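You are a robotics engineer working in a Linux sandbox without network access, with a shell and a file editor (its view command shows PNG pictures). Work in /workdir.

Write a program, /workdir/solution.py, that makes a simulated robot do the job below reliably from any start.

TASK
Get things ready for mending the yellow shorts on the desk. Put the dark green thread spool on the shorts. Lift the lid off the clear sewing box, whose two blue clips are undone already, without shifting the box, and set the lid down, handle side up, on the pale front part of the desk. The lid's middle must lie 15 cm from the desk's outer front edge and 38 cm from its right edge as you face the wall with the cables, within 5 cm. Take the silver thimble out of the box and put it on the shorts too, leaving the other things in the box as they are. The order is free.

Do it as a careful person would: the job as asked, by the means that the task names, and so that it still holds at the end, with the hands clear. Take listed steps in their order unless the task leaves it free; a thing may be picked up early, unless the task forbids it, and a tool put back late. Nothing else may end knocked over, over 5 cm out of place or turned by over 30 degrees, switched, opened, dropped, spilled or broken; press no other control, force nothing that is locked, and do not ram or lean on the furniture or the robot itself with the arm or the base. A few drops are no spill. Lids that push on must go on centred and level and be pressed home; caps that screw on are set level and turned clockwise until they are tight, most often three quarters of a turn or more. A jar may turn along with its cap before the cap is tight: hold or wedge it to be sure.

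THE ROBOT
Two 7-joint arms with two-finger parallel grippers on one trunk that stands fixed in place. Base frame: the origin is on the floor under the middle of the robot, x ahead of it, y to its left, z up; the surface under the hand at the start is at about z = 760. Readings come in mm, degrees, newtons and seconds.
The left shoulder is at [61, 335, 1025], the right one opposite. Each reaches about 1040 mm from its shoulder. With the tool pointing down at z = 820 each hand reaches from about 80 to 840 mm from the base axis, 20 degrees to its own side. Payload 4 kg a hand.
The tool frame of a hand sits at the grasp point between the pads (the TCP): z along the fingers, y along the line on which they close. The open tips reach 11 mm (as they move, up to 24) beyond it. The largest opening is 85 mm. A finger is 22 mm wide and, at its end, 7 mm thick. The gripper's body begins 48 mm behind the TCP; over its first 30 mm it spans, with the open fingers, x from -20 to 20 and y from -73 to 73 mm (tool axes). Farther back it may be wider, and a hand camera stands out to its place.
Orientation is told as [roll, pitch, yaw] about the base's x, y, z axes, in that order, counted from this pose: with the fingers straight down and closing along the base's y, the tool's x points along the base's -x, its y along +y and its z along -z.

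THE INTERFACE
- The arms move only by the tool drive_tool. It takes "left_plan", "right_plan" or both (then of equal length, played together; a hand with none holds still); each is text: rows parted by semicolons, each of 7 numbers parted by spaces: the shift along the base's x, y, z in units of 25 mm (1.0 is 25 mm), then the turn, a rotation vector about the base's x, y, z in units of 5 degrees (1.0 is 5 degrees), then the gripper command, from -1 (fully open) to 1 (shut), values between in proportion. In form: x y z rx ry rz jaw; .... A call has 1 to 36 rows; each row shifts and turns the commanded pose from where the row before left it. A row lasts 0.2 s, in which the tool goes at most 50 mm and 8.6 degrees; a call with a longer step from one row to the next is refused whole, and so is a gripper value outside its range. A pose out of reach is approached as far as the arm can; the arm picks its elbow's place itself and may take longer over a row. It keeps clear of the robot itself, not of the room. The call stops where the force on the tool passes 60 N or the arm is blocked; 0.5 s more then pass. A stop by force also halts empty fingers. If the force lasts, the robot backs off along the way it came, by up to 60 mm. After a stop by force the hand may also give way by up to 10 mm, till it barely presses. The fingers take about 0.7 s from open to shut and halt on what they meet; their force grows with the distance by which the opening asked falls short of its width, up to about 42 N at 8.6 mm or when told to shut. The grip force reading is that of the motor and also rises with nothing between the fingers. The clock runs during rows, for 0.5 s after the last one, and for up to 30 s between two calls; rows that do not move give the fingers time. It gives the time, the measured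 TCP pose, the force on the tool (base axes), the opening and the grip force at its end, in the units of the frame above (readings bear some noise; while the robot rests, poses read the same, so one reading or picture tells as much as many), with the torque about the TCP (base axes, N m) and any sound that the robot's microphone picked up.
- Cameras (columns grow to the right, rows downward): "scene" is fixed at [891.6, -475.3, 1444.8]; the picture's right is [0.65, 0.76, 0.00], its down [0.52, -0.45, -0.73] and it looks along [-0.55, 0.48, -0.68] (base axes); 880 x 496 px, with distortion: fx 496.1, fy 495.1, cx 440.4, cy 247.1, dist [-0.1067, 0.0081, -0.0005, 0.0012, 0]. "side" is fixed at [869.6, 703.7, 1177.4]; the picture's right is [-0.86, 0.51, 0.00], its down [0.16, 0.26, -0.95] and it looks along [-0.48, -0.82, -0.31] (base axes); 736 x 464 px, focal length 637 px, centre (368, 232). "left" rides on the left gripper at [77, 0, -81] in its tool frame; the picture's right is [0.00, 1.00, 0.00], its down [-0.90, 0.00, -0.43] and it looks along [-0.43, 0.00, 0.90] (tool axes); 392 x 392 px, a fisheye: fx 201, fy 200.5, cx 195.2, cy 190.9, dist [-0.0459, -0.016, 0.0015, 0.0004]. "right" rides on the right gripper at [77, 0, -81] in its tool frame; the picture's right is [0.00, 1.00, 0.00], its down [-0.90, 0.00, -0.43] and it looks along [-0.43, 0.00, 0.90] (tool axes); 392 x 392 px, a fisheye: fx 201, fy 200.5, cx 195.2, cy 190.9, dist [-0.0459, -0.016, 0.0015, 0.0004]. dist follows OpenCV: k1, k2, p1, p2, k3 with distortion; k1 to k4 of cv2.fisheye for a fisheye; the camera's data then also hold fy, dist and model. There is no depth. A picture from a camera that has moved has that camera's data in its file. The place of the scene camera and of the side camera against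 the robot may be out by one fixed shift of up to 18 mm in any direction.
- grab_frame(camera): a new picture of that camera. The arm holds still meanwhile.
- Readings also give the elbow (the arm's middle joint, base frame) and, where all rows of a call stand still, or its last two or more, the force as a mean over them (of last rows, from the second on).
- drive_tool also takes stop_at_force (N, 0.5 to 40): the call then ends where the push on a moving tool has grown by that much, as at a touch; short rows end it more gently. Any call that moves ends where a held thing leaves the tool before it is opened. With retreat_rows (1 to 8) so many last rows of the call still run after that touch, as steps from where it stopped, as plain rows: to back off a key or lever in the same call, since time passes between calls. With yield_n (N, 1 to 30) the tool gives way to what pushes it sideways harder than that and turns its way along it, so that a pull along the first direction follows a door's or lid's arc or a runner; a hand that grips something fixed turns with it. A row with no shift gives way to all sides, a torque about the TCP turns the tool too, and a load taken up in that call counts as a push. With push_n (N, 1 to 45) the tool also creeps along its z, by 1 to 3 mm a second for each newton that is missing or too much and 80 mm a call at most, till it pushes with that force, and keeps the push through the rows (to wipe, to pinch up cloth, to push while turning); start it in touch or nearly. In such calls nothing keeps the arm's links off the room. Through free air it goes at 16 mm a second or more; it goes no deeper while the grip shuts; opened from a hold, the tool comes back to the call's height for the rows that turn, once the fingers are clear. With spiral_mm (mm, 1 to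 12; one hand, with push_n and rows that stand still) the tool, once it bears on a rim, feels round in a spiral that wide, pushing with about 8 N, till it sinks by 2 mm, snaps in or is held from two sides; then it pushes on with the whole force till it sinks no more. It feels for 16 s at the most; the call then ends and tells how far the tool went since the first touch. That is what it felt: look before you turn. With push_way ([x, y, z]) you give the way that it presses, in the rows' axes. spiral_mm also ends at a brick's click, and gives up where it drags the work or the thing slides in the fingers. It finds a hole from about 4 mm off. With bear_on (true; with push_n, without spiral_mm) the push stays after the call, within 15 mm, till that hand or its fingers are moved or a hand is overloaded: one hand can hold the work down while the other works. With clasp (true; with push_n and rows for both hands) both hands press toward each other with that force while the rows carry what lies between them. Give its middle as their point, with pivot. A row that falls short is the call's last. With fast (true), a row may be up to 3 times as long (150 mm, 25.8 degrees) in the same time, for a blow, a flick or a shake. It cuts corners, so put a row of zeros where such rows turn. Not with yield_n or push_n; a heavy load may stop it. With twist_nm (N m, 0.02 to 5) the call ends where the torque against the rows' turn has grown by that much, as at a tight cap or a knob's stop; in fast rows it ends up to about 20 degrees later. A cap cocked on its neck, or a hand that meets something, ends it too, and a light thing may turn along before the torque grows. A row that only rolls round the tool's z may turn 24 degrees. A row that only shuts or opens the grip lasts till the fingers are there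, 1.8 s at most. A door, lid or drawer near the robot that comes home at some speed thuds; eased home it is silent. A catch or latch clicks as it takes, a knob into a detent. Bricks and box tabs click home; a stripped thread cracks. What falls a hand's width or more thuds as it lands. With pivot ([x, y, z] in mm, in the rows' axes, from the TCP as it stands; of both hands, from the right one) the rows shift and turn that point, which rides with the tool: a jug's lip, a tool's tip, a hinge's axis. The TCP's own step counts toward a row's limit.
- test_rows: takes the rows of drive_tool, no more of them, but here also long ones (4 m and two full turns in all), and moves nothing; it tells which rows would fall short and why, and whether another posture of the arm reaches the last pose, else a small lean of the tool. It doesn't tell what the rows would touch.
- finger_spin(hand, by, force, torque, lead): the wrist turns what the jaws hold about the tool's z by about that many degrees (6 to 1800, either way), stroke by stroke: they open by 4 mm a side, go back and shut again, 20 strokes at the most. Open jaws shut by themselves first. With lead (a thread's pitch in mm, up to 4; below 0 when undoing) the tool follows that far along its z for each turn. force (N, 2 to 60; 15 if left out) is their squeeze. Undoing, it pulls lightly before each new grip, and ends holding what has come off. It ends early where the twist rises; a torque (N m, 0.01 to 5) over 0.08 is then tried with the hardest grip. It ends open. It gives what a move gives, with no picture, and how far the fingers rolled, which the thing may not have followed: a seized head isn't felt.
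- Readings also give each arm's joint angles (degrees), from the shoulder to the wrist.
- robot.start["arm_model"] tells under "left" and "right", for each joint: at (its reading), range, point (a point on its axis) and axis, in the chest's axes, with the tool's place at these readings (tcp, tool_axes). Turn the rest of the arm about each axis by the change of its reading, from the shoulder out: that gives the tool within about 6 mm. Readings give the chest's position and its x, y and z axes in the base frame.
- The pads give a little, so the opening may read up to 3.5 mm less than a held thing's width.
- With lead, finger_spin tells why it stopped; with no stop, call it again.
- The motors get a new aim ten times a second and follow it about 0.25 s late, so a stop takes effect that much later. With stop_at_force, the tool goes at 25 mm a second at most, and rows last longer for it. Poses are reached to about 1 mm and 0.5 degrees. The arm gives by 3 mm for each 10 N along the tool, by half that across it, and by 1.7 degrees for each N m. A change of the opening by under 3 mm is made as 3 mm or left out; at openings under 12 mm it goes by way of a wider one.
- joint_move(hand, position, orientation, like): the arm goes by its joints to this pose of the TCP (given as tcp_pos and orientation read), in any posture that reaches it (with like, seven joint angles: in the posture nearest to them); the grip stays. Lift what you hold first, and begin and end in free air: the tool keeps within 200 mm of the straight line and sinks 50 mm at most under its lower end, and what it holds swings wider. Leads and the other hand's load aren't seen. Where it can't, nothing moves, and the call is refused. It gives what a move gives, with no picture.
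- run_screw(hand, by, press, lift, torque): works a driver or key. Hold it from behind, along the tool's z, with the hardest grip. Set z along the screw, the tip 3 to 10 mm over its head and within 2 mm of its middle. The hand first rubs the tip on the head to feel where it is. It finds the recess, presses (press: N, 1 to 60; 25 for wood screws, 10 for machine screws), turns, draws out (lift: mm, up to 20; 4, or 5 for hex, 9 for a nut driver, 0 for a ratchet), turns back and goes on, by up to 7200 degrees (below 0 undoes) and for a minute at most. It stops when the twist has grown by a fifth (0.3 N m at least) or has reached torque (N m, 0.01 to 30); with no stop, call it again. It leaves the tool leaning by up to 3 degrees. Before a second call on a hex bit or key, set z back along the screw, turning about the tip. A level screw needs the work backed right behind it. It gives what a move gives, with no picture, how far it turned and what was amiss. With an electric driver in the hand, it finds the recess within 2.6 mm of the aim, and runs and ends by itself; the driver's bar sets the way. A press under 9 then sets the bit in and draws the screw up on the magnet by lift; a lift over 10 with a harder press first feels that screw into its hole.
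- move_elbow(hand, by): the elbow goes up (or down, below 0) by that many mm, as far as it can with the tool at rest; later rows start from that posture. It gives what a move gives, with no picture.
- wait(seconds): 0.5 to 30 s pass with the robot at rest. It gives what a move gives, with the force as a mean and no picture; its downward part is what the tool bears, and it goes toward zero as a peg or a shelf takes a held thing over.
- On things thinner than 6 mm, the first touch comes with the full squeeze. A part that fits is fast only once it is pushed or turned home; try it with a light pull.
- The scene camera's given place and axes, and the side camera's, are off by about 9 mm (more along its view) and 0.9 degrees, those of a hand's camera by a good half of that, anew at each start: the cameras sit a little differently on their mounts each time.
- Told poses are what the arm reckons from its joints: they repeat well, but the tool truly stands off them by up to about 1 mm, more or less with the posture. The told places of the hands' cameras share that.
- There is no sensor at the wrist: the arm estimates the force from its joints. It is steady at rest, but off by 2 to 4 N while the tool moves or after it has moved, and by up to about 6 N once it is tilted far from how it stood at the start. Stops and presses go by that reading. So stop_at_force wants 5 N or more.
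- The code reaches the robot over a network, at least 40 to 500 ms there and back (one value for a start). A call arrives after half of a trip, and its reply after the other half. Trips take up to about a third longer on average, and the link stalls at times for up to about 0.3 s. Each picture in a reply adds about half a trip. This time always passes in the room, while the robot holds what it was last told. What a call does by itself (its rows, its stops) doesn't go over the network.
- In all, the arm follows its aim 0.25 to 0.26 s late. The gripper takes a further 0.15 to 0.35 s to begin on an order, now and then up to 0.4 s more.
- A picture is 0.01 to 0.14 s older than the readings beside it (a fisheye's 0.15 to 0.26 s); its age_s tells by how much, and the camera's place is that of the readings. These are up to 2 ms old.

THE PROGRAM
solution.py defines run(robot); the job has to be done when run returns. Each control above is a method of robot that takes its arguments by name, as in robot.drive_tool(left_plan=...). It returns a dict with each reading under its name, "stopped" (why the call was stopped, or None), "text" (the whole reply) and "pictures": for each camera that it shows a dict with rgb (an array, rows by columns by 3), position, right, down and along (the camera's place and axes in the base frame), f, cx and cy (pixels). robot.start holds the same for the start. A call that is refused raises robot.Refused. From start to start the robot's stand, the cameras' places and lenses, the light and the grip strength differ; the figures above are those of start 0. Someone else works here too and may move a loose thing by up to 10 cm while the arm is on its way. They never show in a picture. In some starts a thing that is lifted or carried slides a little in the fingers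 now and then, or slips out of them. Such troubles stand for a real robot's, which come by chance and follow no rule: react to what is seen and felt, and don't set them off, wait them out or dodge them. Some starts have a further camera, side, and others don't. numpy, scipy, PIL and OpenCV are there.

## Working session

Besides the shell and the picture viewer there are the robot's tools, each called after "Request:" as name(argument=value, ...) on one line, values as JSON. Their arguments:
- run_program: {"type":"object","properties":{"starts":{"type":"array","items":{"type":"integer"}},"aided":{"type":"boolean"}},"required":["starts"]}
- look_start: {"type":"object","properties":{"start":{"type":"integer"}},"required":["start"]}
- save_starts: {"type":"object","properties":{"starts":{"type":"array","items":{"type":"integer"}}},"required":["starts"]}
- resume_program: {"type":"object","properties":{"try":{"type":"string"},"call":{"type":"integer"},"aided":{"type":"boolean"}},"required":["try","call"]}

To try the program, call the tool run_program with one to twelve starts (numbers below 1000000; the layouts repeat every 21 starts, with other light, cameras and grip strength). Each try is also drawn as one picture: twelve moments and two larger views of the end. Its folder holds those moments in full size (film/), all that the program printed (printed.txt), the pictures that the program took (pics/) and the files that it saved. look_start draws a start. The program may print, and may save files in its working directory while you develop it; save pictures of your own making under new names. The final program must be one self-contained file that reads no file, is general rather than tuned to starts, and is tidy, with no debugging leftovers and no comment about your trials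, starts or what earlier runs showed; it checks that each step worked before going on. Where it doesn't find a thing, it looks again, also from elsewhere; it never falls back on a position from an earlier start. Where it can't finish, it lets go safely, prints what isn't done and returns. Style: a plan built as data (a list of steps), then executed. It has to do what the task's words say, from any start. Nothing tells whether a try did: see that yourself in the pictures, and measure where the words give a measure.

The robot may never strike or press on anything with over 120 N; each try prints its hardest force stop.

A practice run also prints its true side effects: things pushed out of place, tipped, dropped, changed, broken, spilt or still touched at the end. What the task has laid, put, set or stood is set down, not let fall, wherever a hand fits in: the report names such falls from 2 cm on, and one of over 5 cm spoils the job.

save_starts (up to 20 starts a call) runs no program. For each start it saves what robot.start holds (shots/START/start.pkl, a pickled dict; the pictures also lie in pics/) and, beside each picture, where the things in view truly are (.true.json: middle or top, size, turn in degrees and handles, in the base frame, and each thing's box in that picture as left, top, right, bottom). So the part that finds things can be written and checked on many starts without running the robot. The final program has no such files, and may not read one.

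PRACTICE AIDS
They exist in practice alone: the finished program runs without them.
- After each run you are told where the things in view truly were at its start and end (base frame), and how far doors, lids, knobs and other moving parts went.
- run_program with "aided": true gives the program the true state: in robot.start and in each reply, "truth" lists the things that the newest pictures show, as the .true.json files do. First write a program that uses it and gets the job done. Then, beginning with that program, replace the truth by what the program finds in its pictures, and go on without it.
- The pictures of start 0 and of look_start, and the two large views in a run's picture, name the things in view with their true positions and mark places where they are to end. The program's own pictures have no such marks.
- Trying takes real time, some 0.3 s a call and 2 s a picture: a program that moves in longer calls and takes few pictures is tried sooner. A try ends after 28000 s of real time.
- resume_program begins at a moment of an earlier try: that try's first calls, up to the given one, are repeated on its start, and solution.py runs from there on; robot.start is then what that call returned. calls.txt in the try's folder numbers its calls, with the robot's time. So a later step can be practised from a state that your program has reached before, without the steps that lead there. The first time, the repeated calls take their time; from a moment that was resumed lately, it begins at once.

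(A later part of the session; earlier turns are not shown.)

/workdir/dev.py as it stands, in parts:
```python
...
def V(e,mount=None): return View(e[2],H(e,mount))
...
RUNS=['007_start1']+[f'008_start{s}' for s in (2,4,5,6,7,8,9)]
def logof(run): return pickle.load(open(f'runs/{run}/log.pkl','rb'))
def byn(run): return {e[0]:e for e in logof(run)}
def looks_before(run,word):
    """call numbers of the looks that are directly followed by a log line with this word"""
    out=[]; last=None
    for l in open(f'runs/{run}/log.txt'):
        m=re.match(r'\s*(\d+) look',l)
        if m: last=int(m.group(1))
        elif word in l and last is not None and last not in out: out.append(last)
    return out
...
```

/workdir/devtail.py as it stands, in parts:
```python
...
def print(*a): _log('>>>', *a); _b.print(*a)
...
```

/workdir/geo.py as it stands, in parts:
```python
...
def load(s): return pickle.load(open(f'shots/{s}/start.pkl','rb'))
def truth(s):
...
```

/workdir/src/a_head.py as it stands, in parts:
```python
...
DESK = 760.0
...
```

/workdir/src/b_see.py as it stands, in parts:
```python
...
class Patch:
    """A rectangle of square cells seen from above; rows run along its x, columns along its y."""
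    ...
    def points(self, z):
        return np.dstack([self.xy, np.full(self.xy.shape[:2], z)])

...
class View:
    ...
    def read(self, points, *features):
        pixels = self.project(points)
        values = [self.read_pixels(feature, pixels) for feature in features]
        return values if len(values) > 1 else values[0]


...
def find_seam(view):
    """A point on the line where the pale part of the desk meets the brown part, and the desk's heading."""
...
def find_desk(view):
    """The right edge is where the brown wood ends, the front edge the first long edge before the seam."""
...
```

```bash
cd /workdir && cat src/d_job.py; cat devtail.py dev.py ed.py build.sh geo.py
```

```text
# ---------------------------------------------------------------------------------------- looking about

LOOKOUTS = [(620, 0), (400, 200), (400, -200), (800, -200), (750, 300)]
HANDLE_ON_DESK = DESK + LID_FACE + HANDLE_OVER_FACE
HANDLE_ON_BOX = HANDLE_ON_DESK + LID_SEAT


class Job:
    """The two hands and all that has been found out so far."""

    def __init__(self, robot):
        self.left, self.right = self.hands = Hand(robot, "left"), Hand(robot, "right")
        self.left.partner, self.right.partner = self.right, self.left
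        by_name = {hand.side: hand for hand in self.hands}
        self.first_views = [View(picture, by_name.get(name)) for name, picture in robot.start["pictures"].items()]
        self.desk = self.shorts = self.spool = self.box = self.lid = self.thimble = self.clutter = None

    def look_at(self, point, distance, turn=0.0, hand=None):
        """A view of the point from that distance, the hand being turned so far from its easiest yaw."""
        options = []
        for one, lean, roll in itertools.product([hand] if hand else self.hands, range(-20, 56, 5), range(-35, 36, 5)):
            angles = (one.easy_yaw(point) + turn, lean, roll)
            pose = Pose(point[:3] - attitude(*angles) @ (CAMERA_ON_TOOL + distance * CLEAR_SIGHT), angles)
            pose = pose.at_least(TRAVEL_HEIGHT)
            options.append((one.strain(pose) + np.hypot(lean, roll) / 2 + 6 * one.parked, one, pose))
        cost, hand, pose = min(options, key=lambda option: option[0])
        if np.isinf(cost):
            return None
        hand.travel(pose)
        return hand.look()

    def look_round(self, point, distance, turns=(-85, 0, 85), hand=None):
        """Views of the point from several sides."""
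        views = [view for view in (self.look_at(point, distance, turn, hand) for turn in turns) if view]
        if len(views) < 2:
            raise Trouble("that place cannot be seen from two sides")
        return views

    def search(self, thing, finder, near, distance):
        """Looks where the thing should be, from side after side, and then all over the desk."""
        tries = [(near, distance, turn) for turn in (0, -60, 60) if near is not None]
        tries += [(at_height(point, DESK), 400, 0) for point in LOOKOUTS]
        for point, distance, turn in tries:
            view = self.look_at(point, distance, turn)
            found = finder(view, point) if view else None
            if found is not None:
                return found
        raise Trouble(f"the {thing} cannot be found")

    def at_first_sight(self, finder):
        return next((found for found in map(finder, self.first_views) if found is not None), None)


def see_shorts(job):
    hint = job.shorts or job.at_first_sight(find_shorts)
    near = hint.middle if hint else None
    for _ in range(3):
        job.shorts = job.search("shorts", lambda view, _: find_shorts(view), near, 350)
        if near is not None and apart(job.shorts.middle, near) < 70:
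            return
        near = job.shorts.middle


def see_spool(job):
    hint = job.spool or job.at_first_sight(lambda view: find_spool(view, LOOKOUTS[0], 550))
    job.spool = job.search("spool", lambda view, near: find_spool(view, near, 350), hint and hint.centre, 300)


def spot_lid(job, heights):
    hint = job.lid
    if hint is None:
        hint = job.at_first_sight(lambda view: find_handle(view, LOOKOUTS[0], 500, heights))
    job.lid = job.search("lid", lambda view, near: find_handle(view, near, 300, heights), hint, 260)


def see_lid(job):
    """Finds the handle's pose; the lid may be on the box, on the desk, or leaning between them."""
    spot_lid(job, np.linspace(HANDLE_ON_DESK, HANDLE_ON_BOX, 5))
    fit = fit_outlines(job.look_round(job.lid, 200, (-55, 55)), [(HANDLE, job.lid)], ANY_WAY, slacks=(22, 12, 8, 5, 4))
    if fit.matched.min() < 0.7:
        raise Trouble("the lid's handle cannot be made out")
    job.lid = fit.poses[0]
    if np.abs(job.lid[4:]).max() < 5:
        job.lid[4:] = 0


def see_box(job, views):
    """Fits the rim anew; if the box is not where it was, that is tried from places round about."""
    shifts = sorted(itertools.product(range(-100, 101, 25), repeat=2), key=lambda shift: np.hypot(*shift))
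    for shift in shifts:
        fit = fit_outlines(views, [(RIM, job.box + (*shift, 0, 0, 0, 0))])
        if fit.matched.mean() > 0.5:
            job.box = fit.poses[0]
            return
    raise Trouble("the box's rim cannot be made out")


def thimble_in_box(job):
    views = job.look_round(at_height(job.box, DESK + BOX_FLOOR), 245)
    see_box(job, views)
    patch = Patch(job.box, BOX_INSIDE + 20, 1.0, job.box[3])
    on_floor = (np.abs(seen_from_box(patch.points(DESK), job.box)[..., :2]) < BOX_INSIDE - 6).all(-1)
    return *find_thimble(views, patch, on_floor), views


def thimble_near(job, point, reach):
    views = job.look_round(at_height(point, DESK), 245)
    return *find_thimble(views, Patch(point, (reach, reach), 1.0)), views


def see_thimble(job):
    """Looks where the thimble was last, in the box, and then all round the way between them."""
    last = job.thimble
    looks = [lambda: thimble_in_box(job)]
    if last is not None:
        looks.insert(int(is_in_box(last, job.box)), lambda: thimble_near(job, last, 90))
        looks += [lambda shift=shift: thimble_near(job, last + (*shift, 0), 110)
                  for shift in ((90, 0), (0, -150), (0, 150), (-130, 0), (220, 0))]
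    for look in looks:
        match, centre, views = look()
        if match > 0.55:
            job.thimble = at_height(centre, floor_at(job, at_height(centre, DESK)))
            job.clutter = find_clutter(views, job.thimble)
            return
    raise Trouble("the thimble cannot be found")


def floor_at(job, point):
    if is_in_box(point, job.box):
        return DESK + BOX_FLOOR
    return DESK + CLOTH if job.shorts and lies_on(job.shorts, point, 0) else DESK


# ---------------------------------------------------------------------------------------- choosing grasps

Choice = namedtuple("Choice", "hand pose grip cost")


def pose_round(centre, floor, angles, grip):
    """The pose that has the centre between the finger tips, as deep as the floor allows."""
    axes = attitude(*angles)
    corner = 11 * abs(axes[2, 0]) + (grip.wide / 2 + 7) * abs(axes[2, 1])
    depth = min((centre[2] - floor - 2.5 - corner) / -axes[2, 2], 6.0)
    return Pose(centre - axes[:, 2] * (tip_reach(grip.width) - depth), angles)


def room_for(job, pose, parts, clutter=None):
    """The least gap between the hand and the box, the things round the thimble, or low things on the desk."""
    points = np.vstack(parts) @ pose.axes.T + pose.position
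    gaps = [(parts[-1] @ pose.axes[2]).min() + pose.position[2] - DESK - 20]
    if job.box is not None:
        gaps.append(gap_to_box(points, job.box, is_in_box(pose.position, job.box)))
    if clutter:
        gaps.append(clutter.patch.sample(clutter.gap, points[points[:, 2] < DESK + 30], 99).min(initial=99))
    return min(gaps)


def choose(job, choices, clutter=None):
    """The choice that is easiest for the arm and leaves the hand the most room."""
    best, least = None, np.inf
    for choice in choices:
        cost = choice.cost + choice.hand.strain(choice.pose)
        if cost < least:
            room = room_for(job, choice.pose, hand_parts(choice.grip.wide), clutter)
            cost += 8 * max(0, 9 - room)
            if room > 1.5 and cost < least:
                best, least = choice, cost
    if best is None:
        raise Trouble("no hand can get there")
    return best


def spool_grasps(job):
    centre, heading = job.spool
    floor = floor_at(job, centre)
    for hand, (grip, across, extra), flip, skew, lean in itertools.product(
            job.hands, ((SPOOL_BY_ENDS, 0, 0), (SPOOL_BY_SIDES, 90, 8)), (0, 180), (0, -10, 10), range(0, 56, 5)):
        pose = pose_round(at_height(centre, floor + SPOOL_RADIUS), floor, (heading + across + flip + skew, lean, 0), grip)
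        yield Choice(hand, pose, grip, extra + abs(skew) * 1.5 + lean / 3)


def thimble_grasps(job):
    centre = job.thimble + THIMBLE_HEIGHT / 2 * UP
    for hand, (grip, extra), turn, lean, roll in itertools.product(
            job.hands, ((THIMBLE_WIDELY, 0), (THIMBLE_NARROWLY, 10)), range(-108, 109, 6), range(0, 46, 5), (0, -6, 6)):
        pose = pose_round(centre, job.thimble[2], (hand.easy_yaw(centre) + turn, lean, roll), grip)
        yield Choice(hand, pose, grip, extra + abs(roll) + lean / 3)


def put_on_shorts(job, hand, foot, middle, spot):
    """Sets the held thing down with its foot on the spot, as upright as it was taken."""
    grip, held = hand.grip, hand.pose
    offset = held.axes.T @ (middle - held.position)
    leans = range(0, 56, 5) if grip is SPOOL_BY_ENDS else [held.angles[1]]
    choices = []
    for turn, lean in itertools.product(range(-90, 91, 10), leans):
        angles = (hand.easy_yaw(spot) + turn, lean, held.angles[2])
        pose = Pose(spot + middle - foot - attitude(*angles) @ offset, angles)
        choices.append(Choice(hand, pose, grip, lean / 3 + abs(wrapped(angles[0] - held.angles[0])) / 6))
    pose = choose(job, choices).pose

    level = max(held.position[2], pose.position[2]) + 36
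    way = [held.at_least(level).toward(pose.at_least(level), share) for share in np.linspace(0, 1, 30)]
    if job.box is not None and min(room_for(job, point, hand_parts(grip.width)) for point in way) < 15:
        level = TRAVEL_HEIGHT - 8
    hand.set_down(pose, level, margin=25)


# ---------------------------------------------------------------------------------------- the steps

def hands_are_clear(job):
    return all(hand.parked for hand in job.hands)


def park_hands(job):
    for hand in sorted(job.hands, key=lambda hand: -hand.sign * hand.pose.position[1]):
        hand.park()


def cameras_are_calibrated(job):
    return all(hand.mount.any() for hand in job.hands)


def calibrate_cameras(job):
    """Finds how each hand's camera sits on its mount, from views of the handle and the rim of the box."""
    spot_lid(job, [HANDLE_ON_BOX])
    for hand in job.hands:
        if not hand.mount.any():
            views = job.look_round(job.lid, 220, hand=hand)
            handle = fit_outlines(views, [(HANDLE, job.lid)], mount=hand.mount, slacks=(22, 12, 8))
            rim = np.r_[at_height(handle.poses[0], DESK + RIM_HEIGHT), handle.poses[0][3:]]
            fit = fit_outlines(views, [(HANDLE, handle.poses[0]), (RIM, rim)], mount=handle.mount)
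            if fit.matched[0].min() < 0.7 or fit.matched[1].mean() < 0.4:
                raise Trouble("the views of the box do not agree")
            hand.mount, (job.lid, job.box) = fit.mount, fit.poses


def desk_is_measured(job):
    return job.desk is not None


def measure_desk(job):
    """Takes views of the desk's front right part till two of them agree on its corner."""
    found = []
    for point, turn in (((420, -370), 80), ((450, -330), 0), ((400, -300), -80), ((350, -250), 40), ((500, -450), -40)):
        view = job.look_at(at_height(point, DESK), 430, turn, job.right)
        desk = view and find_desk(view)
        if desk:
            for other in found:
                if apart(desk.corner, other.corner) < 15:
                    job.desk = Desk((desk.corner + other.corner) / 2, (desk.heading + other.heading) / 2)
                    return
            found.append(desk)
    raise Trouble("the desk's edges cannot be made out")


def spool_is_on_shorts(job):
    see_shorts(job)
    see_spool(job)
    return lies_on(job.shorts, job.spool.centre, 25)


def move_spool(job):
    grasp = choose(job, spool_grasps(job))
    hand = grasp.hand
    hand.travel(grasp.pose.at_least(TRAVEL_HEIGHT), grasp.grip.wide)
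    for height in (45, 0):
        before, seen = job.spool, find_spool(hand.look(), job.spool.centre, 160)
        job.spool = seen or before
        if not seen or apart(seen.centre, before.centre) > 15 or abs(wrapped(seen.heading - before.heading, 180)) > 15:
            raise Trouble("the spool is no longer where it was")
        grasp = choose(job, (choice for choice in spool_grasps(job) if choice.hand is hand and choice.grip is grasp.grip
                             and abs(wrapped(choice.pose.angles[0] - grasp.pose.angles[0])) < 30))
        hand.move(grasp.pose.raised(max(height, 30)), step=20)
    if hand.feel_down(grasp.pose) and hand.pose.position[2] > grasp.pose.position[2] + 5:
        raise Trouble("the fingers came down on something")
    foot = at_height(job.spool.centre, floor_at(job, job.spool.centre))
    spot = free_spot(job.shorts, 36, job.shorts.middle - (0, 45 * -hand.sign, 0), job.thimble)
    hand.take(grasp.grip)
    try:
        put_on_shorts(job, hand, foot, foot + SPOOL_RADIUS * UP, spot)
    finally:
        job.spool = job.spool._replace(centre=at_height(hand.pose.position, DESK))


def lid_goal(job):
    if job.desk is None:
        raise Trouble("the desk has not been measured")
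    return at_height(job.desk.corner, DESK) + turned(job.desk.heading) @ (LID_FROM_FRONT, LID_FROM_RIGHT, 0)


def lid_is_in_place(job):
    see_lid(job)
    return abs(job.lid[2] - HANDLE_ON_DESK) < 8 and apart(job.lid, lid_goal(job)) < LID_TOLERANCE - 12


def place_for_lid(job):
    """The lid's goal, or the nearest place to it that is clear of the box."""
    goal = lid_goal(job)
    corners = rim_line(LID_HALF) @ turned(job.desk.heading).T
    away = at_height(goal - job.box[:3], 0) / apart(goal, job.box)
    for shift in range(0, 33, 4):
        if gap_to_box(corners + goal + shift * away, job.box, inside=False) > 12:
            break
    return goal + shift * away


def handle_pose(lid, flip):
    """The pose with the finger tips on the lid's face, on either side of the middle of the handle."""
    position = placed(np.array([0, HANDLE_REACH, tip_reach(LID_BY_HANDLE.wide) - HANDLE_OVER_FACE]), lid)
    spin = Rotation.from_euler("ZYX", lid[3:], degrees=True) * Rotation.from_euler("z", flip, degrees=True)
    return Pose(position, spin.as_euler("ZYX", degrees=True))


def move_lid(job):
    goal = np.r_[at_height(place_for_lid(job), HANDLE_ON_DESK), job.desk.heading, 0, 0]
    goal[3] += 180 * round((job.lid[3] - goal[3]) / 180)
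    cost, hand, flip = min(((hand.strain(handle_pose(job.lid, flip)) + hand.strain(handle_pose(goal, flip)), hand, flip)
                            for hand in job.hands for flip in (0, 180)), key=lambda option: option[0])
    if np.isinf(cost):
        raise Trouble("no hand can carry the lid from there")

    hand.travel(handle_pose(job.lid, flip).raised(50), LID_BY_HANDLE.wide)
    for height in (16, 8):
        fit = fit_outlines([hand.look()], [(HANDLE, job.lid)], slacks=(8, 5, 4))
        if fit.matched.min() < 0.35 or apart(fit.poses[0], job.lid) > 6:
            raise Trouble("the lid is no longer where it was")
        job.lid = fit.poses[0]
        hand.move(handle_pose(job.lid, flip).raised(height), step=15)
    grasp = handle_pose(job.lid, flip)
    if not hand.feel_down(grasp.raised(-6), step=2) or hand.pose.position[2] > grasp.position[2] + 5:
        raise Trouble("the finger tips did not meet the lid where they should")
    hand.move(hand.pose.raised(1.2))
    hand.take(LID_BY_HANDLE)

    try:
        level = max(hand.pose.position[2], handle_pose(goal, flip).position[2] + LID_SEAT) + 30
        hand.move(hand.pose.at_least(level), step=6)
        gripped = hand.pose.position + hand.pose.axes[:, 2] * (tip_reach(LID_BY_HANDLE.width) - HANDLE_OVER_FACE)
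        sag = max(0.0, handle_sag(hand.look(), gripped, job.lid[3]))
        hand.set_down(handle_pose(goal, flip).raised(-2), level + sag, margin=18 + sag)
    finally:
        job.lid[:3] = at_height(hand.pose.position - turned(job.lid[3]) @ (0, HANDLE_REACH, 0), HANDLE_ON_DESK)


def thimble_is_on_shorts(job):
    if job.box is None or apart(job.lid, job.box) < 150:
        raise Trouble("the box is not open")
    see_shorts(job)
    see_thimble(job)
    return lies_on(job.shorts, job.thimble, 15)


def move_thimble(job):
    hand, pose, grip, _ = choose(job, thimble_grasps(job), job.clutter)
    spot = free_spot(job.shorts, 22, job.shorts.middle + (0, 40, 0), job.spool and job.spool.centre)
    hand.travel(pose.at_least(TRAVEL_HEIGHT), grip.wide)
    hand.move(pose.raised(40), step=15)
    if not mean_seen(glints(hand.look(), Patch(job.thimble, (8, 8), 1.0)).ravel(), 0, least=60) > 0.25:
        raise Trouble("the thimble is no longer where it was")
    if hand.feel_down(pose) and hand.pose.position[2] > pose.position[2] + 5:
        raise Trouble("the fingers came down on something")
    hand.take(grip)
    try:
        put_on_shorts(job, hand, job.thimble, job.thimble + THIMBLE_HEIGHT / 2 * UP, spot)
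    finally:
        job.thimble = at_height(hand.pose.position, DESK)


# ---------------------------------------------------------------------------------------- the plan

Step = namedtuple("Step", "aim holds work")
TRIES = 5

HANDS_CLEAR = Step("the hands are clear", hands_are_clear, park_hands)
THE_JOB = [
    Step("the green spool lies on the shorts", spool_is_on_shorts, move_spool),
    Step("the lid lies at its place on the desk", lid_is_in_place, move_lid),
    Step("the thimble is on the shorts", thimble_is_on_shorts, move_thimble),
]
PLAN = [
    HANDS_CLEAR,
    Step("the hands' cameras are calibrated", cameras_are_calibrated, calibrate_cameras),
    Step("the desk is measured", desk_is_measured, measure_desk),
    *THE_JOB,
    *THE_JOB,       # once more, as each part still has to hold at the end
    HANDS_CLEAR,
]


def carry_out(job, step):
    """Checks and works in turn till the step's aim is seen to hold."""
    for tries_left in range(TRIES, -1, -1):
        try:
            for hand in job.hands:
                hand.let_go()
            if step.holds(job):
                return True
            if tries_left:
                step.work(job)
        except Trouble as trouble:
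            print(f"While seeing to it that {step.aim}: {trouble}.")
    return False


def run(robot):
    job = Job(robot)
    outcomes = {step.aim: carry_out(job, step) for step in PLAN}
    for aim, holds in outcomes.items():
        print(f"{'Done' if holds else 'NOT done'}: {aim}.")


# ======== development logging (not part of the final program) ========
import pickle as _pickle, time as _time, builtins as _b
np.set_printoptions(suppress=True, precision=1, linewidth=250)
_FH = open('log.txt', 'w'); _PICS = []; _STATE = {}
def _log(*a): _b.print(*a, file=_FH, flush=True)
def print(*a): _log('>>>', *a); _b.print(*a)
def _short(v):
    if isinstance(v, Fit): return 'Fit(%s mount=%s matched=%s)' % (v.poses.round(1).tolist(), None if v.mount is None else v.mount.round(2).tolist(), (v.matched * 100).astype(int).tolist())
    if isinstance(v, Shorts): return 'Shorts(%s)' % v.middle
    if isinstance(v, Choice): return 'Choice(%s %s %s %s)' % (v.hand.side, v.pose.position, np.array(v.pose.angles, float), v.grip.wide)
    if isinstance(v, Clutter): return 'Clutter'
    return repr(v).replace('array', '').replace('np.float64', '')[:200]
def _wrap(name):
    f = globals()[name]
    def g(*a, **k):
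        t = _time.process_time(); r = f(*a, **k); _log('      %s -> %s  (%.1fs)' % (name, _short(r), _time.process_time() - t)); return r
    globals()[name] = g
for _n in 'find_desk find_shorts find_spool find_handle handle_sag fit_outlines find_thimble free_spot choose'.split(): _wrap(_n)
def _truth(r):
    out = []
    for t in r.get('truth') or []:
        n = t['name']
        if n in ('sewing box', 'sewing box lid', 'thimble', 'pair of shorts', 'sewing box handle') or (n == 'thread spool' and t['size'][0] > 22):
            s = '%s %s' % (n.split()[-1], [round(x) for x in t['centre']]) + (' now%s' % t['now'] if 'now' in t else '') + (' y%d t%d' % (t['yaw'], t['tilt']) if 'tilt' in t else '')
            if _STATE.get(n) != s: out.append(s)
            _STATE[n] = s
    return '; '.join(out)
class _Proxy:
    def __init__(s, robot): s.r = robot; s.start = robot.start; s.Refused = robot.Refused; s.n = 0
    def __getattr__(s, name):
        def call(**k):
            s.n += 1
            try: r = getattr(s.r, name)(**k)
            except s.Refused as e: _log('%3d %s REFUSED %s' % (s.n, name, str(e)[:300])); raise
            if name == 'grab_frame':
                h = {x.side: x for x in _STATE['job'].hands}.get(k['camera'])
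                _PICS.append((s.n, k['camera'], r['pictures'][k['camera']], r.get('truth'), h and h.pose.position, h and h.pose.axes, h and h.width, h and h.mount.copy()))
                _log('%3d look %s   %s' % (s.n, k['camera'], _truth(r)))
            else:
                side = k.get('hand') or ('left' if 'left_plan' in k else 'right')
                extra = [x + ':' + str(r[x]) for x in r if ('sound' in x or 'heard' in x) and r[x]]
                _log('%3d %s %s t%.0f %s %s w%.1f g%.0f F%s J%s %s %s %s' % (s.n, name[:5] + ('!' if 'stop_at_force' in k else ''), side[0], r['time'], np.array(r[side + '_tcp_pos']), np.array(r[side + '_orientation'][::-1]).round().astype(int), r[side + '_width'], r[side + '_grasp_force'], np.array(r[side + '_wrist_force']), np.round(r[side + '_joint angles']).astype(int), (r['stopped'] or '')[:110], ' '.join(extra), _truth(r)))
            return r
        return call
_Job = Job
def Job(robot):
    _STATE['job'] = _Job(robot); return _STATE['job']
_carry = carry_out
def carry_out(job, step):
    _log('=====', step.aim); return _carry(job, step)
_run = run
def run(robot):
    _log('start', _truth(robot.start), [np.round(robot.start[s + '_joint angles']).astype(int) for s in ('left', 'right')])
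    try: _run(_Proxy(robot))
    except Exception:
        import traceback; _log(traceback.format_exc()); raise
    finally: _pickle.dump(_PICS, open('log.pkl', 'wb'))
import sys,time,pickle,glob,re
from geo import load,truth,save
exec(''.join(open(f).read() for f in sorted(glob.glob('src/*.py'))))
np.set_printoptions(suppress=True,linewidth=200,precision=1)
class H:
    def __init__(s,e,mount=None):
        s.mount=(e[7] if len(e)>7 else np.zeros(6)) if mount is None else mount; s.width=e[6]
        s.pose=namedtuple('P','position axes')(e[4],e[5])
def V(e,mount=None): return View(e[2],H(e,mount))
def th(e,name):
    for t in e[3] or []:
        if t['name']==name and not (name=='thread spool' and t['size'][0]<22): return t
RUNS=['007_start1']+[f'008_start{s}' for s in (2,4,5,6,7,8,9)]
def logof(run): return pickle.load(open(f'runs/{run}/log.pkl','rb'))
def byn(run): return {e[0]:e for e in logof(run)}
def looks_before(run,word):
    """call numbers of the looks that are directly followed by a log line with this word"""
    out=[]; last=None
    for l in open(f'runs/{run}/log.txt'):
        m=re.match(r'\s*(\d+) look',l)
        if m: last=int(m.group(1))
        elif word in l and last is not None and last not in out: out.append(last)
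    return out
def warp(view,patch,z):
    uv=np.nan_to_num(view.project(patch.points(z)),nan=-9).astype(np.float32)
    return cv2.remap(view.picture['rgb'],uv[...,0],uv[...,1],cv2.INTER_CUBIC)[::-1,::-1].copy()
def sheet(run,ns,name='v/m.png',cols=4,gain=1.5,scale=1.0):
    P=byn(run); ims=[]
    for n in ns:
        im=np.clip(P[n][2]['rgb']*gain,0,255).astype(np.uint8); cv2.putText(im,str(n),(3,18),0,.6,(255,255,0),2); ims.append(im)
    while len(ims)%cols: ims.append(ims[0]*0)
    a=np.vstack([np.hstack(ims[i:i+cols]) for i in range(0,len(ims),cols)])
    save(name,cv2.resize(a,None,fx=scale,fy=scale,interpolation=cv2.INTER_AREA))
def sub(f,a,b):
    f='/workdir/src/'+{'a':'a_head','b':'b_see','c':'c_hand','d':'d_job'}[f]+'.py'
    s=open(f).read(); assert s.count(a)==1,(f,a,s.count(a)); open(f,'w').write(s.replace(a,b))
#!/bin/bash
# build.sh [extra files to append]
cd /workdir; cat src/*.py "$@" > solution.py; python3 -c "import ast;ast.parse(open('solution.py').read())"; wc -l solution.py
import numpy as np, cv2, pickle, json
def axes(p): return np.array([p['right'],p['down'],p['along']],float)
def project(p,P):
    q=(np.asarray(P,float)-p['position'])@axes(p).T
    x,y,z=q[...,0],q[...,1],q[...,2]
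    d=p.get('dist'); fy=p.get('fy',p['f'])
    if p.get('model')=='fisheye':
        r=np.hypot(x,y)+1e-9; t=np.arctan2(r,z); t2=t*t
        td=t*(1+t2*(d[0]+t2*(d[1]+t2*(d[2]+t2*d[3]))))
        a,b=x/r*td,y/r*td; ok=t<1.25
    else:
        ok=z>1; z=np.maximum(z,1); a,b=x/z,y/z
        if d is not None:
            r2=a*a+b*b; ok=ok&(r2<2.0); k=1+r2*(d[0]+r2*(d[1]+r2*d[4]))
            a,b=a*k+2*d[2]*a*b+d[3]*(r2+2*a*a), b*k+d[2]*(r2+2*b*b)+2*d[3]*a*b
    uv=np.stack([p['cx']+p['f']*a,p['cy']+fy*b],-1)
    uv[~ok]=-1000
    return uv
def top(p,x0,x1,y0,y1,z,res):
    X,Y=np.meshgrid(np.arange(x1,x0,-res),np.arange(y1,y0,-res),indexing='ij')
    uv=project(p,np.stack([X,Y,np.full(X.shape,z)],-1)).astype(np.float32)
    return cv2.remap(p['rgb'],uv[...,0],uv[...,1],cv2.INTER_CUBIC)
def load(s): return pickle.load(open(f'shots/{s}/start.pkl','rb'))
def truth(s):
    o={}
    for c in ['scene','left','right','side']:
        try: t=json.load(open(f'shots/{s}/pics/000_{c}.true.json'))['things']
        except: continue
        for x in t:
            if x['name']=='thread spool' and x['size'][0]<22: continue
            o[x['name']]=x
    return o
def save(n,im,g=1.0): cv2.imwrite(n,np.clip(im[...,::-1]*g,0,255).astype(np.uint8))
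from scipy.spatial.transform import Rotation as Rot
def pic(path):
    p=json.load(open(path[:-4]+'.json'))
    for k in ('position','right','down','along','dist'):
        if k in p: p[k]=np.array(p[k],float)
    p['rgb']=cv2.imread(path)[...,::-1].copy(); return p
def corrected(p,m):
    A=axes(p); q=dict(p); q['position']=p['position']+m[:3]@A
    B=Rot.from_rotvec(m[3:],degrees=True).as_matrix().T@A
    q['right'],q['down'],q['along']=B; return q
def rays(p,uv):
    uv=np.asarray(uv,float).reshape(-1,2); d=p.get('dist')
    a=(uv[:,0]-p['cx'])/p['f']; b=(uv[:,1]-p['cy'])/p.get('fy',p['f'])
    if p.get('model')=='fisheye':
        td=np.hypot(a,b)+1e-12; t=td.copy()
        for _ in range(10):
            t2=t*t; t=td/(1+t2*(d[0]+t2*(d[1]+t2*(d[2]+t2*d[3]))))
        q=np.stack([a/td*np.sin(t),b/td*np.sin(t),np.cos(t)],1)
    else:
        if d is not None:
            ab=cv2.undistortPoints(np.stack([a,b],1)[:,None],np.eye(3),np.array(d,float))[:,0]; a,b=ab.T
        q=np.stack([a,b,np.ones_like(a)],1)
    q=q@axes(p); return q/np.linalg.norm(q,axis=1,keepdims=True)
def onplane(p,uv,z):
    r=rays(p,uv); return p['position']+r*((z-p['position'][2])/r[:,2])[:,None]
```

```bash
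cd /workdir && cat > t_desk.py <<'EOF'
from dev import *
mounts=pickle.load(open('mounts.pkl','rb'))
print(type(mounts), list(mounts)[:4])
for run in RUNS:
    L=logof(run)
    print(run,[(e[0],e[1]) for e in L][:40], len(L[0]))
    break
for run in ['009_start1','009_start3']:
    print(run, looks_before(run,'find_desk'))
    print([l.strip() for l in open(f'runs/{run}/log.txt') if 'find_desk' in l])
EOF
python3 t_desk.py; ls; ls runs
```

```text
<class 'dict'> ['007_start1', '008_start2', '008_start4', '008_start5']
007_start1 [('desk', 'right'), ('wide', 'right'), ('spool', 'right'), ('spool', 'right'), ('spool at', 'right'), ('spool held', 'right'), ('spool held', 'right'), ('spool held', 'right'), ('spool down', 'right'), ('spool placed', 'right'), ('lid', 'left'), ('lid', 'left'), ('lid', 'left'), ('lid', 'left'), ('lid', 'left'), ('lid held', 'left'), ('lid held', 'left'), ('lid held', 'left'), ('lid held', 'left'), ('lid placed', 'left'), ('thimble', 'left'), ('thimble', 'left'), ('thimble', 'left'), ('thimble', 'left'), ('thimble', 'left'), ('thimble at', 'left'), ('thimble held', 'left'), ('thimble held', 'left'), ('thimble held', 'left'), ('thimble down', 'left'), ('thimble placed', 'left'), ('end', 'left'), ('end', 'scene')] 7
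009_start1 [19, 21]
['find_desk -> Desk(corner=([ 347.4, -501.5]), heading=(1.2317183050230935))  (0.1s)', 'find_desk -> Desk(corner=([ 348.2, -497.9]), heading=(0.835916902920302))  (0.1s)']
009_start3 [19, 21, 23, 25]
['find_desk -> Desk(corner=([ 299. , -454.7]), heading=(1.0611151537319985))  (0.1s)', 'find_desk -> Desk(corner=([ 232.9, -453.8]), heading=(0.8931942212861493))  (0.1s)', 'find_desk -> Desk(corner=([ 207.4, -450.9]), heading=(0.7072216760489237))  (0.1s)', 'find_desk -> Desk(corner=([ 299.5, -449.5]), heading=(0.9064212194835143))  (0.1s)']
an1.py
an2.py
body.py
build.sh
dev.py
devtail.py
ed.py
fit1.py
fit2.py
geo.py
lib0.py
lib1.py
mounts.pkl
pics
runs
shots
solution.py
src
src_v0
start0
t1.py
t10.py
t11.py
t2.py
t3.py
t4.py
t5.py
t6.py
t7.py
t8.py
t9.py
t_desk.py
tab.py
v
003_start0
004_start0
005_start0
006_start0
007_start1
008_start2
008_start3
008_start4
008_start5
008_start6
008_start7
008_start8
008_start9
009_start1
009_start3
```

```bash
cd /workdir && cat > t_desk.py <<'EOF'
from dev import *
import matplotlib
EOF
python3 t_desk.py 2>&1 | tail -1
cat > t_desk.py <<'EOF'
from dev import *
mounts=pickle.load(open('mounts.pkl','rb'))
def desk_views():
    out=[]
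    for run in RUNS:
        for e in logof(run):
            if e[0]=='desk': out.append((run,V(e,np.array(mounts[run][e[1]]) if isinstance(mounts[run],dict) and e[1] in mounts[run] else np.zeros(6))))
    for run in sorted(r.split('/')[1] for r in glob.glob('runs/*/log.txt')):
        if run>='009':
            P=byn(run)
            for n in looks_before(run,'find_desk'): out.append((run,V(P[n])))
    return out
if __name__=='__main__':
    rows=[]
    for run,view in desk_views():
        s=int(run.split('start')[1]); T=truth(s%21); box=T['sewing box']['centre']
        origin,heading=find_seam(view)
        patch=Patch(origin,(450,900),3,heading)
        green,blue,grey=view.read(patch.points(DESK),'green','blue','grey')
        d=find_desk(view)
        right=-560+box[1]-150
        cols=(patch.xy[150,:,1]>right+40)&(patch.xy[150,:,1]<right+560)
        front=190+box[0]-370
        print(run,'true',front,right,'seam',origin.round(),'found',d and d.corner-(front,right))
        xs=patch.x
        sel=(xs<-200)&(xs>-400)
        for nm,f in (('g',green),('b',blue),('l',np.log(grey))):
            print('  ',nm,' '.join('%3d'%v if np.isfinite(v) else '  .' for v in 100*np.nanmedian(f[sel][:,cols],1)[::-2]))
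EOF
python3 t_desk.py 2>&1 | grep -v Warn
```

```text
ModuleNotFoundError: No module named 'matplotlib'
007_start1 true 340.0 -510.0 seam [ 607. -167.] found [-2.2 18.3]
   g  -1  -1  -1  -1  -1  -1  -1  -1  -1  -1   0   2   4   5   5   5   5   5   5   4   4   4   4   4   5   5   5   5   5   5   4   4   4   7
   b  -4  -4  -4  -4  -4  -4  -4  -4  -4  -4  -2   1   6   7   7   7   7   7   7   7   7   7   7   7   7   7   7   8   8   8   8   7   7  10
   l 487 488 489 485 484 485 486 487 487 490 491 468 460 460 460 461 462 463 464 466 468 469 470 467 472 471 471 473 473 477 481 487 461 370
008_start2 true 340.0 -560.0 seam [ 619. -282.] found [-1.3 14.6]
   g  -8  -8  -8  -8  -9  -9  -9  -9  -9  -9  -9  -8  -7  -5  -3  -3  -3  -3  -3  -2  -2  -2  -3  -3  -3  -2  -3  -2  -2  -2  -2  -2  -2  -2
   b -10 -10 -10 -10 -10 -10  -9 -10 -10 -10 -10 -10  -8  -4  -1  -1  -1  -1  -1  -1   0   0   0   0   0   0   0   0   0   0   0   0   0   0
   l 453 452 452 450 451 453 456 456 455 454 452 454 457 410 399 399 400 401 400 400 401 401 401 403 402 401 401 398 398 398 399 397 402 400
008_start4 true 290.0 -560.0 seam [ 565. -288.] found [0.8 9.2]
   g   0   0   1   0   0   0   0   0   0   1   0   1   2   5   6   6   6   6   6   5   5   5   6   5   5   5   6   7   8   9   9   9   7   5
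   b  -6  -5  -6  -6  -6  -6  -6  -6  -6  -6  -6  -5  -2   2   4   3   3   3   3   3   3   4   3   3   4   4   4   8  10  10   9   9   5   3
   l 456 454 454 455 458 460 459 457 456 456 456 459 458 433 435 439 438 437 440 442 443 443 445 447 447 449 430 318 284 285 282 285 357 415
008_start5 true 190.0 -510.0 seam [ 464. -235.] found [ 2.8 14.9]
   g   0   0   0   0   0   0   0   0   0   0   0   1   4   4   5   4   4   4   4   4   4   3   4   4   4   3   4   3   3   3   3   3   3   3
   b  -2  -2  -2  -2  -2  -2  -2  -2  -2  -3  -2  -1   4   6   6   7   7   7   7   7   7   7   7   7   7   7   6   6   6   6   6   6   6   6
   l 474 475 479 476 473 472 473 475 475 478 481 448 308 301 305 395 411 412 416 416 416 417 419 419 420 420 421 423 425 426 427 428 428 431
008_start6 true 240.0 -560.0 seam [ 517. -279.] found [-1.5 16.1]
   g   3   3   3   3   3   3   3   3   3   3   3   3   4   5   5   5   5   5   6   5   8  11  11  11  11   7   7   7   7   7   6   6   6   6
   b  -4  -4  -4  -4  -4  -4  -4  -4  -4  -5  -5  -4  -3  -1   0   0   0   0   0   0   2   4   6   6   6   4   4   4   4   4   4   4   3   3
   l 477 478 478 479 479 477 475 474 475 475 475 477 475 455 456 457 459 461 462 459 363 292 292 291 315 404 417 418 419 419 419 418 420 420
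008_start7 true 190.0 -560.0 seam [ 458. -259.] found [ 1.6 15.5]
   g  -4  -4  -4  -4  -4  -4  -4  -4  -4  -4  -3  -2   1   0   0   0   0   0   0   0   0   0   0   0   0   0   0   0   0   0   0   0   0   0
   b  -7  -7  -7  -7  -7  -7  -7  -7  -7  -7  -5  -4   1   1   2   3   3   3   3   3   3   3   3   3   3   2   2   3   2   3   2   2   2   2
   l 443 441 440 442 444 445 443 443 442 447 449 360 283 284 296 380 388 389 390 393 397 398 400 402 403 406 409 412 414 417 418 421 423 425
008_start8 true 340.0 -510.0 seam [ 613. -220.] found [ 1.  22.1]
   g  -1  -1  -1  -1  -1  -1  -1  -1  -1  -1  -1   0   3   4   3   4   4   3   3   3   3   3   3   5   4   4   4   5   4   4   4   5   6   8
   b  -5  -5  -5  -5  -5  -5  -5  -5  -5  -5  -5  -2   2   4   4   4   3   4   4   3   4   3   3   4   4   4   4   4   4   4   4   4   4   8
   l 462 464 466 465 463 463 463 465 466 466 468 469 428 426 426 427 427 428 429 429 429 430 428 429 429 428 428 428 427 425 423 424 399 310
008_start9 true 340.0 -560.0 seam [ 616. -273.] found [ 7.3 18.9]
   g   1   1   1   1   1   1   1   1   1   1   2   6  11  11  11  11  11  10  10  10  10  10   9   9   9   9  10  10   9   9   9   9  12  17
   b  -4  -4  -4  -4  -4  -4  -4  -4  -4  -4  -3   3  10  10  10  10  10  10  10  10  10  10  10  10  10  10  10  11  11  11  11  10  13  16
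   l 482 485 484 483 480 480 479 480 481 484 487 455 437 439 441 442 444 447 448 450 450 451 453 454 453 454 457 458 460 457 460 459 415 290
009_start1 true 340.0 -510.0 seam [ 611. -248.] found [7.4 8.5]
   g  -1  -1  -1  -1  -1  -1  -1  -1  -1  -1   0   1   5   5   5   5   5   5   5   5   5   5   4   4   5   4   4   4   4   4   4   4   4   4
   b  -4  -4  -4  -4  -4  -4  -4  -4  -4  -4  -3   1   6   7   7   7   7   7   7   7   7   7   7   7   7   7   7   7   7   7   7   7   7   7
   l 483 485 484 481 480 482 484 486 485 487 488 467 451 450 451 453 455 456 457 458 458 460 461 463 464 464 465 468 470 470 471 474 477 462
009_start1 true 340.0 -510.0 seam [607. -67.] found [ 8.2 12.1]
   g  -1  -1  -1  -1  -1  -1  -1  -1  -1  -1   0   1   3   4   4   4   4   4   4   3   3   3   3   4   4   4   4   4   4   3   4   7  10   7
   b  -3  -3  -3  -3  -3  -3  -3  -3  -3  -3  -2   1   6   7   7   7   7   8   8   8   7   8   8   8   8   8   8   7   7   6   7  11  15  13
   l 488 488 488 487 484 485 486 488 489 490 491 486 490 493 495 497 498 499 501 502 503 503 506 508 510 520 529 533 538 537 493 383 293 292
009_start3 true 290.0 -460.0 seam [ 560. -220.] found [9.  5.3]
   g   0   1   1   0   0   0   0   0   0   0   1   3   5   5   5   5   5   5   5   5   5   5   5   5   5   8  11  10  10  11   6   4   3   3
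   b  -9  -9  -9  -9  -9  -9  -9  -9  -9  -9  -8  -4  -2  -1  -1  -2  -1  -1  -1  -1  -1  -1  -1  -1   0   0   3   4   3   3   1   0   0   0
   l 474 476 475 471 471 473 473 475 475 476 479 461 454 454 456 456 457 462 471 470 470 470 472 476 459 357 291 290 287 287 346 404 414 416
009_start3 true 290.0 -460.0 seam [559. -93.] found [-57.1   6.2]
   g   0   0   1   0   0   0   0   0   0   0   1   3   4   5   5   5   5   5   5   5   5   5   6  11   9  10  10  10  10   7   3   3   3   3
   b  -9  -9  -9  -9  -9  -9  -9  -9  -9  -9  -8  -5  -3  -1   0   0  -1   0   0   0   0   0   0   2   5   5   5   5   6   2  -1  -1  -1  -1
   l 465 466 466 463 461 462 464 465 466 467 470 473 474 475 475 474 476 478 478 479 481 467 389 277 257 260 262 262 261 306 399 444 453 455
009_start3 true 290.0 -460.0 seam [ 561. -253.] found [-82.6   9.1]
   g   0   1   1   0   0   0   0   0   0   0   1   2   4   4   4   4   4   4   4   4   4   4   4   4   4   4   7  10   9  10   9   6   4   4
   b -10  -9  -9  -9 -10 -10 -10 -10  -9  -9  -9  -7  -4  -2  -2  -2  -2  -2  -3  -2  -2  -3  -2  -2  -2  -1   0   2   3   4   4   2   1   0
   l 464 466 467 463 461 462 464 464 466 467 469 468 459 460 461 462 464 465 467 468 469 471 472 473 473 461 360 295 295 294 300 361 394 397
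009_start3 true 290.0 -460.0 seam [ 561. -201.] found [ 9.5 10.5]
   g   0   0   0   0   0   0   0   0   0   0   1   2   5   5   5   6   6   5   5   6   5   5   5   5   5   5   9  11  11  10  10   4   4   4
   b  -9  -9  -9  -9  -9  -9  -9  -9  -9  -9  -9  -5  -1  -1  -1  -1  -1   0   0  -1  -1   0   0  -1   0   0   0   4   4   4   3   0   0   0
   l 460 462 463 458 458 460 460 461 462 463 465 440 420 421 424 428 428 431 433 432 434 436 438 439 442 434 334 271 273 272 291 382 403 405
```

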